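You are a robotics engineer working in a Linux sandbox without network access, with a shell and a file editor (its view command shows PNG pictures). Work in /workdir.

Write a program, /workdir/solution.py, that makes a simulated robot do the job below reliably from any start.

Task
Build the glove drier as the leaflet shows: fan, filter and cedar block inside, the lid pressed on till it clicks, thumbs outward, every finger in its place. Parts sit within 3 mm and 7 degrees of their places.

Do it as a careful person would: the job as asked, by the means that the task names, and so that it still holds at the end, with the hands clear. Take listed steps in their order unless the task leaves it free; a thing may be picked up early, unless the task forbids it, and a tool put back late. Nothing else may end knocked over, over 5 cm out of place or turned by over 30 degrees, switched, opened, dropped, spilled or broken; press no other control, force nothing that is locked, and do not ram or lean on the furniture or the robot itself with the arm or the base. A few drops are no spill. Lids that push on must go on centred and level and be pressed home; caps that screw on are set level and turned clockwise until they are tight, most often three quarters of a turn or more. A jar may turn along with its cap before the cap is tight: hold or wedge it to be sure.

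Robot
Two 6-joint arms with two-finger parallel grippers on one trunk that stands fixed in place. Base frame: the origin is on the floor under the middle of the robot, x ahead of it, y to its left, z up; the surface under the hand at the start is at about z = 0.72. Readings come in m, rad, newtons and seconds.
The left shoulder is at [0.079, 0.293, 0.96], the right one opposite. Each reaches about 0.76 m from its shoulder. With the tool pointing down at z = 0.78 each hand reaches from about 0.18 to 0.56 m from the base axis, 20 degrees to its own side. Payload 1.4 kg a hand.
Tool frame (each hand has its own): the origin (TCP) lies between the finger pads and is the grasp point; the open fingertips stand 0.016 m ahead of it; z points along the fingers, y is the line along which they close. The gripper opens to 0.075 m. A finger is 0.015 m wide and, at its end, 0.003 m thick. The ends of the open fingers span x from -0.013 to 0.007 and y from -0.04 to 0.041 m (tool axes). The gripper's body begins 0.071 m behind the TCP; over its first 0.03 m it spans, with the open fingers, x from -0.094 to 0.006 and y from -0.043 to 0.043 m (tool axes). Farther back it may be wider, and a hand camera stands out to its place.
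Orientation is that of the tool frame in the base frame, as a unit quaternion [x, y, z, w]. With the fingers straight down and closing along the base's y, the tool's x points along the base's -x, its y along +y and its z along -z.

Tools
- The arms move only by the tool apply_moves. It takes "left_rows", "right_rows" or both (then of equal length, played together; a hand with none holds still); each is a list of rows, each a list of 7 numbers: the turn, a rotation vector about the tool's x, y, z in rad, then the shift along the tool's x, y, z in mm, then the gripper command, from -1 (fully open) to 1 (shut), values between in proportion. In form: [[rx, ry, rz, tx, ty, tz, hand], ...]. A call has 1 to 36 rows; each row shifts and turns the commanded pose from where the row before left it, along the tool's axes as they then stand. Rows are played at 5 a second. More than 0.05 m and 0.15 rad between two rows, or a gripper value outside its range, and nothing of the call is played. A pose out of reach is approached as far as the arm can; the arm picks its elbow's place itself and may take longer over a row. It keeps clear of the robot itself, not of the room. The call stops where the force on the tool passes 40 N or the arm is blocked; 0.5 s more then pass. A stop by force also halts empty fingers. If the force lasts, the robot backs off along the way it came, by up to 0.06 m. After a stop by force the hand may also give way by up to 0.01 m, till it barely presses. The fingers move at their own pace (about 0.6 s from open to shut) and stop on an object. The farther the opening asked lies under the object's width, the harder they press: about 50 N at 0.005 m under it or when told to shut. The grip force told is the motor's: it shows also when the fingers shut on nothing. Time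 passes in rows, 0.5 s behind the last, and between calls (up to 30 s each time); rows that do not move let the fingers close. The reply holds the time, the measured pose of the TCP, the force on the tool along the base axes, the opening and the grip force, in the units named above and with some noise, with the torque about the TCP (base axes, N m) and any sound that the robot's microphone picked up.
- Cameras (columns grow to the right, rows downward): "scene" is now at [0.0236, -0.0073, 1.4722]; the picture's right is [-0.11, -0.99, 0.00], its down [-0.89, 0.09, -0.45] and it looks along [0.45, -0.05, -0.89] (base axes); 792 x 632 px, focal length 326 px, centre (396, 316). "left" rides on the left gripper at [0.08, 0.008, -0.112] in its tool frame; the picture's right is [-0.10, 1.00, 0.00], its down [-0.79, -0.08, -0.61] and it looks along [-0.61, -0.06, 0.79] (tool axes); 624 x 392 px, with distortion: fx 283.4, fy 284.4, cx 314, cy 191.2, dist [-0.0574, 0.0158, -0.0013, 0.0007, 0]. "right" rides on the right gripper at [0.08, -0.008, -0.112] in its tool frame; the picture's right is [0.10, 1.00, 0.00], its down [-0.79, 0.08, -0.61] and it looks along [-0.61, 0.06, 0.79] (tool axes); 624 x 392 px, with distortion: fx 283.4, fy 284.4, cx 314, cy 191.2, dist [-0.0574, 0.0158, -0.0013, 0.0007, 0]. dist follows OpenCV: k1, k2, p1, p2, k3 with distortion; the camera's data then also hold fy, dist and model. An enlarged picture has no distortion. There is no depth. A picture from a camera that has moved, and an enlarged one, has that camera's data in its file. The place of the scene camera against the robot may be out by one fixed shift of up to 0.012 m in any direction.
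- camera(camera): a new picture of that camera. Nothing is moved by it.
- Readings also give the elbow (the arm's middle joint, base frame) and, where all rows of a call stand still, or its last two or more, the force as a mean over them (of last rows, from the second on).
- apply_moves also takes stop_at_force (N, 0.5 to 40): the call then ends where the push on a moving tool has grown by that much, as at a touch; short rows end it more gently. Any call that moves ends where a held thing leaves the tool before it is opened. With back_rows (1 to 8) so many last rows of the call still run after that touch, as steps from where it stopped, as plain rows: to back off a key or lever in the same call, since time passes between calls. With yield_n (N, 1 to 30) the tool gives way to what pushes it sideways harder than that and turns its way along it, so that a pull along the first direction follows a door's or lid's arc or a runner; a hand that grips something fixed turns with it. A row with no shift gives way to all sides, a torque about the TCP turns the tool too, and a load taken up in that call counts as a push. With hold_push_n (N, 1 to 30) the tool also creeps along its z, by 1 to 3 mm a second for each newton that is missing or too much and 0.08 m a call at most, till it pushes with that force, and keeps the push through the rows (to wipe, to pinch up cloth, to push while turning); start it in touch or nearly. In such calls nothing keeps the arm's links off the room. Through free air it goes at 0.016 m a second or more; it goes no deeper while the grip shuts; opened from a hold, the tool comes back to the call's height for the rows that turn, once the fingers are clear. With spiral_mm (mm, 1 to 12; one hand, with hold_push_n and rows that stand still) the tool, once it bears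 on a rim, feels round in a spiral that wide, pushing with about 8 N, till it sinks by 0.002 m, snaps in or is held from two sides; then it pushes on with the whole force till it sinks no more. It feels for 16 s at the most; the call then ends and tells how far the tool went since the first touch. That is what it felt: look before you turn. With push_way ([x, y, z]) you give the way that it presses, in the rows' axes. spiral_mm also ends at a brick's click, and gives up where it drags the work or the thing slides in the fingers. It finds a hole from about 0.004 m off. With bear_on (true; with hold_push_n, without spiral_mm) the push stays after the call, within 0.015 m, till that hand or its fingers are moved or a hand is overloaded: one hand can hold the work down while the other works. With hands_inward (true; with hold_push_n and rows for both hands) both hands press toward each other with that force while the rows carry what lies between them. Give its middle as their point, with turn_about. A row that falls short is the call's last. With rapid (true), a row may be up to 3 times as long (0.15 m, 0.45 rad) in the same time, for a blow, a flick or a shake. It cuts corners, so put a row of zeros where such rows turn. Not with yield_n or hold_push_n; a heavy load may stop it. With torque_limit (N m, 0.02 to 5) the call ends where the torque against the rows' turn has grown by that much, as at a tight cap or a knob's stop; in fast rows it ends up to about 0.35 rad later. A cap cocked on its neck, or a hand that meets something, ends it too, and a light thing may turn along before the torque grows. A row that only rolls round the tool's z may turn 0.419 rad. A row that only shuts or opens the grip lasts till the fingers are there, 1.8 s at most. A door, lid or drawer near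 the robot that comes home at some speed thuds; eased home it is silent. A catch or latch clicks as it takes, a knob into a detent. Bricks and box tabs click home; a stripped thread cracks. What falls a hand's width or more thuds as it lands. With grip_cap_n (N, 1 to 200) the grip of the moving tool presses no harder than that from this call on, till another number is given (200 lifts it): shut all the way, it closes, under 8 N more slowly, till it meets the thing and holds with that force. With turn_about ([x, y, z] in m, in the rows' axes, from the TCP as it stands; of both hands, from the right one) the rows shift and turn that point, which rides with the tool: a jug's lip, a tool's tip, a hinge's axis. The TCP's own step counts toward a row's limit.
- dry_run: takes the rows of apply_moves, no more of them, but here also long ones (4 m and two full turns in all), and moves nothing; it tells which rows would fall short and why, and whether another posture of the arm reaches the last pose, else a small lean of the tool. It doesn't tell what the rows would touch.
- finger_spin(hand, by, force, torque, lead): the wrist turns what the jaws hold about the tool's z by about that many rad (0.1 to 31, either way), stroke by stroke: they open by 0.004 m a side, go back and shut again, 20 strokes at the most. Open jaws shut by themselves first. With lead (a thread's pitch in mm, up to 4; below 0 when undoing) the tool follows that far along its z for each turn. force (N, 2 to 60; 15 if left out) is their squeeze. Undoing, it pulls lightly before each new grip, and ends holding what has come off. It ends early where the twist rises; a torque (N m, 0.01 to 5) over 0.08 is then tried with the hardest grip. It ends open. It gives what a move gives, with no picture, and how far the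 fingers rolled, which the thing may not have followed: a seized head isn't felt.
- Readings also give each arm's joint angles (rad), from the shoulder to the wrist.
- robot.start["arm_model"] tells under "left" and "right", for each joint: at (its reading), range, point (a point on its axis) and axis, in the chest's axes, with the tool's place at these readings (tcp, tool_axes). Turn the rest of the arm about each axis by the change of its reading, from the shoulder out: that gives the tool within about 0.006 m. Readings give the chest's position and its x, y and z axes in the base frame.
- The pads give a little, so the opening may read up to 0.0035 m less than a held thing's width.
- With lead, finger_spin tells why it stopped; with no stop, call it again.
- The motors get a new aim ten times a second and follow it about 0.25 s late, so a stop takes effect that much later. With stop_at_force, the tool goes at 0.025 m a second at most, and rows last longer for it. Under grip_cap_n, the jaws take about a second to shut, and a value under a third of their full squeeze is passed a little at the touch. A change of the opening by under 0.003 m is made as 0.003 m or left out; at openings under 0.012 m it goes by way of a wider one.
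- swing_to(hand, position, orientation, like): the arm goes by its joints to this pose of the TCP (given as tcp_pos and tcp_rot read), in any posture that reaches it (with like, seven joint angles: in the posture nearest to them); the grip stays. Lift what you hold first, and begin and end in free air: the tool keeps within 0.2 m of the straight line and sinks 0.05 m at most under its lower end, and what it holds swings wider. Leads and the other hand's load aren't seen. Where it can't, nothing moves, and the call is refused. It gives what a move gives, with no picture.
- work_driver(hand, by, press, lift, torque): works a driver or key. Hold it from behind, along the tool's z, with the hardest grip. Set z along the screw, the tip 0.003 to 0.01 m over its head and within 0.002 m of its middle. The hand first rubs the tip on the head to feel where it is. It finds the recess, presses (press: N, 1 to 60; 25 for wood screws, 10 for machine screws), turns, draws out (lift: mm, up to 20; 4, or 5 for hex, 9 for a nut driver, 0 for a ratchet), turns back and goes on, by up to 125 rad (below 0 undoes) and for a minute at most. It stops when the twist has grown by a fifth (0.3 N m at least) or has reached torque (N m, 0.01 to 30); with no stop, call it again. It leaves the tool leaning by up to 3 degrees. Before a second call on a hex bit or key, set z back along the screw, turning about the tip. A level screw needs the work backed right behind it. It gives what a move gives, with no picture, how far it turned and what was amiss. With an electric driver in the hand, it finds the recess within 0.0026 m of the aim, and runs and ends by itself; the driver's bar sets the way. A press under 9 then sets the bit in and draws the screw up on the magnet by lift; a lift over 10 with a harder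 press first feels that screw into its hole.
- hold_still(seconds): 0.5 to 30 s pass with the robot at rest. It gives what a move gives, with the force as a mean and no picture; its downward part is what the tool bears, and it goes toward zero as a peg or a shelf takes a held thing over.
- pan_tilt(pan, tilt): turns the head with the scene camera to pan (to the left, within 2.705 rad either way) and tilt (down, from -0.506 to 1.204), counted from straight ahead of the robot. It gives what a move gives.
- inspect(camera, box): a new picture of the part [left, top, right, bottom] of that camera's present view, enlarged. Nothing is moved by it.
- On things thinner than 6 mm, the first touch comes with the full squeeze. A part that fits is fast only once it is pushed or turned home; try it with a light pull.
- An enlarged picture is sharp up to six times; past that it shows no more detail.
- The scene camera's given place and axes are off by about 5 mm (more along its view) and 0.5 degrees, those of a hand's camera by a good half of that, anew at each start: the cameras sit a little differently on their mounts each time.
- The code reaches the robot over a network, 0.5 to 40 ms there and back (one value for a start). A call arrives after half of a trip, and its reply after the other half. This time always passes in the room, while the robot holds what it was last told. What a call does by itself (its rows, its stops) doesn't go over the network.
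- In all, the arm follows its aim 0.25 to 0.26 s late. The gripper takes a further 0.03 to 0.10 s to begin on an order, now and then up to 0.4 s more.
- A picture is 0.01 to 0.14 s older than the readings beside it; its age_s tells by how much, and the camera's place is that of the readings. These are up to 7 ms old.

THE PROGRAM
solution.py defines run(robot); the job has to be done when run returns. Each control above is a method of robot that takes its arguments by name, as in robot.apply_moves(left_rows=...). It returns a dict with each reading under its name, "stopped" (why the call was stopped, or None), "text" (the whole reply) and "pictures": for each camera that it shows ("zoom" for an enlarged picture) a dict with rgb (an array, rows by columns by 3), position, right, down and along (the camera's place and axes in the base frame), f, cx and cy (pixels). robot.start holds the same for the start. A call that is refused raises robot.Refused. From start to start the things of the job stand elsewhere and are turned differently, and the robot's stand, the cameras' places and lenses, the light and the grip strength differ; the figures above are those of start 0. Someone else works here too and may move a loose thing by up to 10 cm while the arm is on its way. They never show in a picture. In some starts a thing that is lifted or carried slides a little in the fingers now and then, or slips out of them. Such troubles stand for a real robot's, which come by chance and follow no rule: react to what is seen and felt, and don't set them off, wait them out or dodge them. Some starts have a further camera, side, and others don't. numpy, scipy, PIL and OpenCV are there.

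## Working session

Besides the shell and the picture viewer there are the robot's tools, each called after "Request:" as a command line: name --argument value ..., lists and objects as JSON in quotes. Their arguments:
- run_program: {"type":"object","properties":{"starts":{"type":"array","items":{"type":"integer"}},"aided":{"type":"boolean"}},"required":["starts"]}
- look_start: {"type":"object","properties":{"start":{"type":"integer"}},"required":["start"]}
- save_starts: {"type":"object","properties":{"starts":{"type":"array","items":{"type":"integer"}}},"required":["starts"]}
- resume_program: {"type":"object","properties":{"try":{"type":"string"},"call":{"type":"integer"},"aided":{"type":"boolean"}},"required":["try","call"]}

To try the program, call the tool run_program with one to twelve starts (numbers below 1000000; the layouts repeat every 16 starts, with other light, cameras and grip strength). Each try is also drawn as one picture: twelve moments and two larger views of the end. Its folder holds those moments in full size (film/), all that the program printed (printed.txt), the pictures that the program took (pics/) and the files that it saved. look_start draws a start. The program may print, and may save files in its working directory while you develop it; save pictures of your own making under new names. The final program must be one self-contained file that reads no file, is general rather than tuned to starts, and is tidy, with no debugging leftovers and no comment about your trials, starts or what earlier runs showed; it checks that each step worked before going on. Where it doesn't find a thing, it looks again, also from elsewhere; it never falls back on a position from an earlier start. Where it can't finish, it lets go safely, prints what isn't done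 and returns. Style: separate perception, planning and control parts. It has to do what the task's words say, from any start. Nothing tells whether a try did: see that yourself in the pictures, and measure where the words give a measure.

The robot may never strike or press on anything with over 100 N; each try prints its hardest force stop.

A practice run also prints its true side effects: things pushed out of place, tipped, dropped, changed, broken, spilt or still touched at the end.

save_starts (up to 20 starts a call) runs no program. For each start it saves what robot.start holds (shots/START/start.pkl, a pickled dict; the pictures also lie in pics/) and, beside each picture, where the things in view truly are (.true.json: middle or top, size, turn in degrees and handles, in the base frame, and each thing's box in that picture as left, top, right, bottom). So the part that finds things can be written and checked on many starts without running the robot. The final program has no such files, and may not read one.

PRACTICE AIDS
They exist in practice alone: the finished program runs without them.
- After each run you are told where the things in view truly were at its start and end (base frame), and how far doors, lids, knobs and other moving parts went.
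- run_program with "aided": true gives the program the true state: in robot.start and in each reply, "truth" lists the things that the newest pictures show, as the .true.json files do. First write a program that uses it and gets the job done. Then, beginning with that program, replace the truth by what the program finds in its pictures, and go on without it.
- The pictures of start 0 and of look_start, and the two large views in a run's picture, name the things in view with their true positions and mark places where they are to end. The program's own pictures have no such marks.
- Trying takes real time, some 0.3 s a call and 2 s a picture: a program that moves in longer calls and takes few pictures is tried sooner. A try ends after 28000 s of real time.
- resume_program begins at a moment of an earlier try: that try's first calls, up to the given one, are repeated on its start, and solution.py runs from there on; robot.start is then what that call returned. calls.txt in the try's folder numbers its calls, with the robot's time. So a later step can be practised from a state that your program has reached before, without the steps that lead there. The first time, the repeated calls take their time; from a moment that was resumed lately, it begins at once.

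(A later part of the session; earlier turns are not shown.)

```bash
cd /workdir; wc src/*.py dev/*.py; cat src/a_geometry.py src/b_models.py
```

```text
   266   1199   9883 src/a_geometry.py
   209   1419  10080 src/b_models.py
   148    966   6829 src/c_kinematics.py
   291   1870  15607 src/d_fitting.py
    81    495   4025 src/e1_world.py
   252   1760  13282 src/f_planning.py
   198   1232  10342 src/g_control.py
   176    896   8498 src/h_job.py
    50    228   3376 dev/ba.py
   141    478   7353 dev/base.py
    24    118   1670 dev/dv.py
    14     63    860 dev/jl.py
     9     44    605 dev/jw.py
    12     51    869 dev/p1.py
    42    118   3604 dev/pshapes.py
    58    226   3507 dev/shim.py
    12     36    485 dev/sol_insert.py
    24     85   1696 dev/t1.py
    34    126   2281 dev/t2.py
    28    124   2400 dev/t3.py
    15     57   1095 dev/t4.py
    23     71   1257 dev/t5.py
    24    123   1609 dev/t6.py
    34    114   2279 dev/t7.py
    20     86   1293 dev/t8.py
  2185  11985 114785 total
import itertools

import cv2
import numpy as np
from scipy.optimize import least_squares
from scipy.spatial import ConvexHull, HalfspaceIntersection
from scipy.spatial.transform import Rotation

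MM = 1e-3
DEG = np.pi / 180
X, Y, Z = np.eye(3)


class Trouble(Exception):
    """A step did not work out; the message says what was seen or felt."""


def note(*what):
    """Progress report."""
    print(*what)


# ======================================================================================
# Geometry: rigid poses and convex solids
# ======================================================================================

def norm(v):
    return np.sqrt((np.asarray(v, float) ** 2).sum(-1))


def unit(v):
    return np.asarray(v, float) / np.maximum(norm(v), 1e-12)[..., None]


def rot(vector):
    return cv2.Rodrigues(np.asarray(vector, float))[0]


def rotvec(R):
    return Rotation.from_matrix(R).as_rotvec()


def pose(R=None, p=(0, 0, 0)):
    T = np.eye(4)
    T[:3, 3] = p
    if R is not None:
        T[:3, :3] = R
    return T


def shift(x, y, z):
    return pose(None, (x, y, z))


def turn(axis, angle):
    return pose(rot(np.asarray(axis) * angle))


def inv(T):
    return pose(T[:3, :3].T, -T[:3, :3].T @ T[:3, 3])


def rigid(T):
    """T with the rounding errors taken out of its rotation."""
    R = T[:3, :3]
    return pose(1.5 * R - .5 * R @ R.T @ R, T[:3, 3])


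def carry(T, points):
    return np.asarray(points) @ T[:3, :3].T + T[:3, 3]


def moved(T, by):
    """T shifted along the axes of its parent frame."""
    return pose(T[:3, :3], T[:3, 3] + by)


def twisted(T, x):
    """T shifted by x[:3] and turned by x[3:], both in its own axes."""
    return T @ pose(rot(x[3:]), x[:3])


def twist(A, B):
    """The inverse of twisted: what takes A to B."""
    D = inv(A) @ B
    return np.r_[D[:3, 3], rotvec(D[:3, :3])]


def blend(A, B, t):
    return twisted(A, twist(A, B) * t)


def angle_between(a, b):
    return np.arccos(np.clip(unit(a) @ unit(b), -1, 1))


def aligning(a, b):
    """The least rotation that takes direction a to direction b."""
    axis = np.cross(a, b)
    if norm(axis) < 1e-9:
        axis = np.cross(a, X if abs(unit(a)[0]) < .9 else Y)
    return rot(unit(axis) * angle_between(a, b))


def yaw_of(T):
    return np.arctan2(T[1, 0] - T[0, 1], T[0, 0] + T[1, 1])


def hull_faces(points):
    """Planes (normal, offset) of the convex hull, and its edges as (start, end, face, face)."""
    hull = ConvexHull(points)
    planes, face_of = [], []
    for equation in hull.equations:
        same = np.flatnonzero(np.abs(np.reshape(planes, (-1, 4)) - equation).max(1) < 1e-6)
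        face_of.append(same[0] if len(same) else len(planes))
        if not len(same):
            planes.append(equation)
    edges = [(*points[np.delete(hull.simplices[i], k)], face_of[i], face_of[j])
             for i, around in enumerate(hull.neighbors) for k, j in enumerate(around)
             if i < j and face_of[i] != face_of[j]]
    return np.array(planes), edges


class Solid:
    """The convex hull of points given in mm, with edges rounded by `radius` mm.

    `traced` solids lend their edges to pose fitting; `paint` is a flat mark with no bulk.
    """

    def __init__(self, points, colour, radius=0., traced=True, paint=False):
        points = np.array(points, float) * MM
        self.colour, self.radius, self.traced, self.paint = np.array(colour, float), radius * MM, traced, paint
        self.planes, self.edges = hull_faces(points)
        self.corners = points[ConvexHull(points).vertices]
        self.normals = self.planes[:, :3]
        if radius:
            core = HalfspaceIntersection(self.planes + [0, 0, 0, self.radius], self.corners.mean(0))
            planes, self.edges = hull_faces(np.unique(core.intersections.round(10), axis=0))
            self.normals = planes[:, :3]


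def box(x, y, z):
    """Corners of a box; a single number stands for a range from minus to plus that."""
    return np.array(list(itertools.product(*[(-r, r) if np.isscalar(r) else r for r in (x, y, z)])), float)


def lathe(profile, at=(0, 0), sides=24):
    """Points of a body turned about a vertical axis, from (radius, height) pairs."""
    angles = (np.arange(sides) + .5) * 2 * np.pi / sides
    grow = 2 / (1 + np.cos(np.pi / sides))
    return np.array([(at[0] + r * grow * np.cos(a), at[1] + r * grow * np.sin(a), z)
                     for r, z in profile for a in angles])


def slab(outline, x):
    """Points of an outline in (y, z), drawn out along x."""
    return np.array([(side, y, z) for side in ((-x, x) if np.isscalar(x) else x) for y, z in outline], float)


class Shape:
    """A union of convex solids, with points along its edges and over its skin."""

    def __init__(self, solids, step=1.5 * MM):
        self.solids = solids
        self.bulk = [s for s in solids if not s.paint]
        self.planes = np.vstack([s.planes for s in solids])
        self.starts = np.cumsum([0] + [len(s.planes) for s in solids[:-1]])
        self.owner = np.repeat(np.arange(len(solids)), [len(s.planes) for s in solids])
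        self.colours = np.array([s.colour for s in solids])
        self.corners = np.vstack([s.corners for s in solids])
        self.low, self.high = self.corners.min(0), self.corners.max(0)
        self.centre = (self.low + self.high) / 2
        self.reach = norm(self.corners - self.centre).max()
        self._sample_edges(step)
        self._skins = {}

    def _sample_edges(self, step):
        rows = [np.zeros((0, 14))]
        for index, solid in enumerate(self.solids):
            for a, b, f, g in solid.edges if solid.traced else ():
                length = norm(b - a)
                count = int(np.clip(round(length / step), 1, 120))
                if length > .2 * MM:
                    along = a + (b - a) * (np.arange(count)[:, None] + .5) / count
                    rest = np.r_[(b - a) / length, solid.normals[f], solid.normals[g], solid.radius, index]
                    rows.append(np.c_[along, np.tile(rest, (count, 1))])
        rows = np.vstack(rows)
        points, normals, radius, index = rows[:, :3], rows[:, 6:12].reshape(-1, 2, 3), rows[:, 12], rows[:, 13].astype(int)
        bare = np.zeros((len(rows), 2), bool)
        for k in (0, 1):
            inward = -unit(normals[:, 1 - k] - normals[:, k] * (normals[:, 0] * normals[:, 1]).sum(1)[:, None])
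            depth = self.depths(points + normals[:, k] * (radius[:, None] + .05 * MM) + inward * .2 * MM)
            depth[np.arange(len(rows)), index] = 1
            depth[:, [s.paint for s in self.solids]] = 1
            bare[:, k] = depth.min(1) > 0
        keep = bare.any(1)
        self.edge_points, self.edge_ways, self.edge_normals = points[keep], rows[keep, 3:6], normals[keep]
        self.edge_radius, self.edge_solid, self.edge_bare = radius[keep], index[keep], bare[keep]

    def depths(self, points):
        """For each point and solid, a lower bound of the distance (negative inside)."""
        return np.maximum.reduceat(points @ self.planes[:, :3].T + self.planes[:, 3], self.starts, axis=1)

    def distance(self, points):
        return self.depths(points).min(1)

    def cast(self, origin, ways, skip):
        """Where rays first meet a solid other than `skip`: distance, solid and face normal."""
        height = (self.planes[:, :3] @ origin + self.planes[:, 3]).astype(np.float32)
        slope = (ways @ self.planes[:, :3].T).astype(np.float32)
        with np.errstate(divide="ignore", invalid="ignore"):
            t = -height / slope
        entry = np.where(slope < 0, t, np.float32(-9))
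        enter = np.maximum.reduceat(entry, self.starts, axis=1)
        leave = np.minimum.reduceat(np.where(slope < 0, np.float32(9), t), self.starts, axis=1)
        enter[~((enter < leave) & (enter > 0)) | (skip[:, None] == np.arange(len(self.solids)))] = np.inf
        solid = enter.argmin(1)
        face = np.where(self.owner == solid[:, None], entry, -np.inf).argmax(1)
        return enter.min(1), solid, self.planes[face, :3]

    def skin(self, spacing):
        """Points about `spacing` apart that cover the surface, corners included."""
        if spacing not in self._skins:
            points = []
            for solid in self.bulk:
                for a, b, c in solid.corners[ConvexHull(solid.corners).simplices]:
                    n = int(np.ceil(max(norm(b - a), norm(c - a), norm(c - b)) / spacing * 1.5))
                    i, j = np.triu_indices(n + 1)
                    points.append(a + np.outer(i / n, b - a) + np.outer(1 - j / n, c - a))
            points = np.vstack(points)
            points = points[self.distance(points) > -.3 * MM]
            points = points[np.argsort(-norm(points - self.centre))]
            self._skins[spacing] = points[np.unique(np.floor(points / spacing), axis=0, return_index=True)[1]]
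        return self._skins[spacing]


class Frame:
    """A pose that hangs from a parent frame; with a shape, it is a body of the scene."""

    def __init__(self, local=None, parent=None, shape=None, name=""):
        self.local = np.eye(4) if local is None else local
        self.parent, self.shape, self.name = parent, shape, name

    @property
    def T(self):
        return self.local if self.parent is None else self.parent.T @ self.local

    @T.setter
    def T(self, T):
        self.local = rigid(T if self.parent is None else inv(self.parent.T) @ T)

    @property
    def middle(self):
        return carry(self.T, self.shape.centre)

    def hang_from(self, parent):
        T = self.T
        self.parent = parent
        self.T = T

    def hangs_from(self, other):
        return self is other or (self.parent is not None and self.parent.hangs_from(other))

    def copy(self):
        """A free-standing snapshot of this frame."""
        return Frame(self.T, None, self.shape, self.name)
# ======================================================================================
# Models: the parts, their surroundings and the gripper (sizes in mm)
# ======================================================================================

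WHITE, GREY, BLACK = (228, 228, 226), (175, 175, 178), (46, 46, 48)
WOOD, FELT = (212, 180, 122), (62, 100, 72)
MAT_THICKNESS = 9 * MM
OPEN = 75 * MM


def peg(radius, low, high, at=(0, 0)):
    return lathe([(radius, low), (radius, high - 1), (radius - 1, high)], at, 16)


def spigot(x, y, low, high, at=(0, 0)):
    return np.r_[box(x, y, (low, high - 1.2)), box(x - 1.2, y - 1.2, (high - 1.2, high))] + (*at, 0)


def mat_shape():
    solids = [Solid(box((-230.3, 110), 440.3, (-9, -.1)), WOOD), Solid(box((-226.2, 105.8), 436.2, (-1, 0)), FELT)]
    for side in (1, -1):
        solids += [Solid(peg(4, 0, 10, (55, side * y)), WOOD) for y in range(195, 400, 50)]
        solids.append(Solid(spigot(8.6, 14.6, 0, 12.2, (-45, side * 300)), WOOD))
    solids += [Solid(box((-165, -125), (y - 3, y + 3), (0, 8.2)), WOOD) for y in (-362.4, -378)]
    return Shape(solids, 3 * MM)


def base_shape():
    solids = [Solid(box(51, 136, (0, 8)), WHITE, traced=False), Solid(lathe([(19, 8), (19, 12.2)], sides=32), BLACK),
              Solid(peg(2.6, 12.2, 34.3), (120, 120, 120))]
    for s in (1, -1):
        solids += [Solid(box((s * 50.8, s * 55), 140, (0, 46)), WHITE, .6),
                   Solid(box(55, (s * 135.8, s * 140), (0, 46)), WHITE, .6),
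                   Solid(box(18.5, (88 + s * 25.6, 88 + s * 28.5), (8, 16)), WHITE)]
        for t in (1, -1):
            solids += [Solid(box((t * 15.6, t * 18.5), (88 + s * 12.2, 88 + s * 25.6), (8, 16)), WHITE),
                       Solid(box((t * 43, t * 50.8), (-80 + s * 4.3, -80 + s * 8.5), (8, 35.3)), WHITE)]
    return Shape(solids, 2 * MM)


def lid_shape():
    solids = [Solid(box(55, 140, (0, 4)), GREY, .6), Solid(box(50.5, 135.5, (-7, 0)), GREY, traced=False),
              Solid(lathe([(14, 4), (14, 22.4), (12.2, 24.2)], sides=32), WHITE)]
    for y in (72, -72):
        solids += [Solid(spigot(9, 15, 4, 22, (0, y)), (150, 150, 153)),
                   Solid(box(4.9, (y - 10.9, y + 10.9), (21, 22.05)), BLACK, paint=True)]
    return Shape(solids, 2 * MM)


def wrist_shape():
    return Shape([Solid(box(15, 22, (0, 40.2)), BLACK, 4.7), Solid(spigot(9, 15, 40.2, 58), (66, 66, 68))])


def palm_shape():
    foot = box(14, 21.8, (0, 5.4))
    solids = [Solid(np.r_[foot, box(14, 48, (31, 61))], WHITE, .6),
              Solid(np.r_[foot, box(14, (21.8, 75.2), (29.7, 37))], WHITE, .6),
              Solid(peg(4.4, 37, 54, (0, 64.2)), WHITE)]
    return Shape(solids + [Solid(peg(4.4, 61, 78, (0, y)), WHITE) for y in (-36, -12, 12, 36)])


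def filter_shape():
    mesh = [Solid(box(46.9, (s * 3, s * 4.05), (3.6, 26.4)), (205, 205, 208), paint=True) for s in (1, -1)]
    return Shape([Solid(box(50.5, 4, (0, 30)), (45, 125, 200), .5)] + mesh)


def tube_shape(radius, height, colour):
    dome = [(radius * np.cos(a), height - radius * (1 - np.sin(a))) for a in np.radians([0, 18, 36, 54, 72, 86])]
    return Shape([Solid(lathe([(radius, 0)] + dome), colour)])


def finger_shape(side):
    """A finger in the tool's axes, with its pad at y = 0."""
    def cut(z, back, front, inner, outer):
        return box((back, front), (side * inner, side * outer), (z, z))

    tip, waist, root = cut(15.4, -5.7, 6.5, 0, 2.8), cut(-12, -29, 7.4, .8, 7.1), cut(-54, -62, 8.8, 2.7, 23)
    heel = np.r_[root, cut(-66, -90, 8, 2.7, 24), cut(-49, -90, -62, 2.7, 22), cut(-38, -60, -50, 2.7, 17)]
    return Shape([Solid(np.r_[tip, waist], BLACK), Solid(np.r_[waist, root], BLACK), Solid(heel, BLACK, traced=False)], MM)


def block(x, y, z, colour=BLACK):
    """A box that only hides things or stands in the way."""
    return Shape([Solid(box(x, y, z), colour, traced=False)])


FINGERS = [finger_shape(1), finger_shape(-1)]
GRIPPER = Shape([Solid(points, BLACK, traced=False) for points in (
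    box((-94, 8), 45, (-92, -66)), lathe([(31, -170), (31, -92)], (-44, 0), 12),
    np.r_[box((66, 104), 28, (-140, -96)), box((-20, 0), 20, (-135, -110))])])


class Grasp:
    """Where the tool stands in a part's axes, how wide the part is there and what speaks against it."""

    def __init__(self, T, width, cost):
        self.T, self.width, self.cost = T, width, cost


def grasps_across(axis, width, spots, angles, cost=0., down=-Z):
    """Grasps that close along `axis`, coming in at the given angles from the direction `down`."""
    grasps = []
    for spot, angle, sign in itertools.product(spots, angles, (1, -1)):
        y, z = axis * sign, rot(axis * angle * DEG) @ down
        grasps.append(Grasp(pose(np.c_[np.cross(y, z), y, z], np.array(spot) * MM), width * MM, cost))
    return grasps


def leans(most, step=7.5):
    return np.arange(-most, most + 1, step)


class Kind:
    """A sort of part.

    `order` turns about its z leave it as it was. It can rest with any of `ups` pointing upward.
    Over the last `sinks` mm it is guided into its seat, where it takes `push` newtons to go home.
    """

    def __init__(self, name, shape, hue, order, ups, grasps=(), sinks=0, push=0, squeeze=200):
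        self.name, self.shape, self.hue, self.ups, self.grasps = name, shape, hue, ups, grasps
        self.sinks, self.push, self.squeeze = sinks * MM, push, squeeze
        self.round = order > 4
        self.symmetries = np.array([turn(Z, 2 * np.pi * k / order) for k in range(order)])

    def off_rest(self, up):
        """The angle between a direction in the part's axes and the nearest that is upward when it rests."""
        if self.round:
            up = np.array([norm(up[:2]), 0, up[2]])
        return min(angle_between(up, sign * rest) for rest in self.ups for sign in (1, -1))

    def resting(self, up, yaw, place):
        """The pose with `up` upward, in which the part's middle is over `place` and it rests at that height."""
        R = rot(Z * yaw) @ aligning(up, Z)
        low = (self.shape.corners @ R.T)[:, 2].min()
        return pose(R, np.r_[place[:2] - (R @ self.shape.centre)[:2], place[2] - low])


def tube_kind(name, radius, height, hue, colour):
    grasps = [grasp for depth, cost in ((radius + 10, 0), (radius + 5, .4))
              for grasp in grasps_across(Y, 2 * radius, [(0, 0, height - depth)], np.arange(0, 91, 7.5), cost)]
    return Kind(name, tube_shape(radius, height, colour), hue, 24, [Z, X], grasps, 17, 28)


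BASE = Kind("base", base_shape(), "white", 1, [Z])
CEDAR = Kind("cedar block", Shape([Solid(box(15, 25, (0, 24)), (180, 88, 55), 1.2)]), "red", 2, [Z, X, Y],
             grasps_across(X, 30, [(0, 0, 20)], leans(67.5)) + grasps_across(Y, 50, [(0, 0, 25.5)], leans(67.5), .3),
             8, 8)
FILTER = Kind("filter", filter_shape(), "blue", 2, [Z, Y, X],
              grasps_across(Y, 8, [(0, 0, 26)], leans(60))
              + grasps_across(Y, 8, [(30, 0, 23)], np.arange(30, 61, 7.5), 1)
              + grasps_across(Z, 30, [(25, 0, 15)], leans(60, 15), 1, -X)
              + grasps_across(Z, 30, [(25, 12, 15), (25, -12, 15)], leans(60, 15), 1, -X),
              38, 8, 20)
FAN = Kind("fan", Shape([Solid(lathe([(28, 0), (28, 24)], sides=48), BLACK)]), "black", 24, [Z, X],
           grasps_across(Y, 56, [(0, 0, 20)], np.arange(0, 68, 7.5)), 22, 8, 25)
LID = Kind("lid", lid_shape(), "grey", 2, [Z],
           [grasp for k in range(12) for grasp in grasps_across(rot(Z * k * 15 * DEG) @ Y, 28, [(0, 0, 22.5)], leans(30))],
           7, 30)
WRIST_TUBE = Kind("wrist tube", wrist_shape(), "black", 2, [Z, X, Y],
                  grasps_across(X, 30, [(0, 0, 32)], leans(67.5)) + grasps_across(Y, 44, [(0, 0, 32)], leans(67.5), .1),
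                  18, 28)
PALM = Kind("palm", palm_shape(), "white", 1, [Z, X, -X],
            grasps_across(X, 28, [(0, 0, 53)], leans(67.5)) + grasps_across(Y, 32.8, [(0, 0, 79)], leans(60), 1.5),
            18, 28)
THUMB = tube_kind("thumb", 9, 48, "orange", (235, 120, 40))
LITTLE = tube_kind("little finger", 7.5, 50, "yellow", (232, 200, 50))
MEDIUM = tube_kind("medium finger", 8, 64, "teal", (35, 160, 160))
LONG = tube_kind("long finger", 8, 75, "purple", (125, 70, 175))


class Part(Frame):
    def __init__(self, kind, T):
        super().__init__(T, None, kind.shape, kind.name)
        self.kind = kind

    def keep_spin(self, before):
        """Take back a round part's turn about its own axis since it stood at `before`: no picture tells it."""
        if self.kind.round:
            self.local = pose(aligning(before[:3, 2], self.local[:3, 2]) @ before[:3, :3], self.local[:3, 3])


class Seat:
    """A place in the drier for one part of a kind, given in the axes of the part that holds it."""

    def __init__(self, name, kind, holder=None, at=(0, 0, 0), yaw=0):
        self.name, self.kind, self.holder = name, kind, holder
        self.local = pose(rot(Z * yaw), np.array(at) * MM)
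        self.part = None

    @property
    def T(self):
        return self.holder.part.T @ self.local


def leaflet_steps():
    """The base's seat, and the other seats in the leaflet's order; a hand's fingers go in shortest first."""
    base = Seat("base", BASE)
    lid = Seat("lid", LID, base, (0, 0, 46))
    steps = [Seat("cedar block", CEDAR, base, (0, 88, 8)), Seat("filter", FILTER, base, (0, -80, 8)),
             Seat("fan", FAN, base, (0, 0, 12.2)), lid]
    wrists = {"left": Seat("left wrist tube", WRIST_TUBE, lid, (0, 72, 4)),
              "right": Seat("right wrist tube", WRIST_TUBE, lid, (0, -72, 4), np.pi)}
    palms = {side: Seat(f"{side} palm", PALM, wrist, (0, 0, 40.2)) for side, wrist in wrists.items()}
    fingers = [("thumb", THUMB, 64.2, 37), ("little finger", LITTLE, -36, 61), ("ring finger", MEDIUM, -12, 61),
               ("index finger", MEDIUM, 36, 61), ("middle finger", LONG, 12, 61)]
    steps += [*wrists.values(), *palms.values()]
    steps += [Seat(f"{side} {name}", kind, palm, (0, y, z)) for side, palm in palms.items() for name, kind, y, z in fingers]
    return base, steps
```

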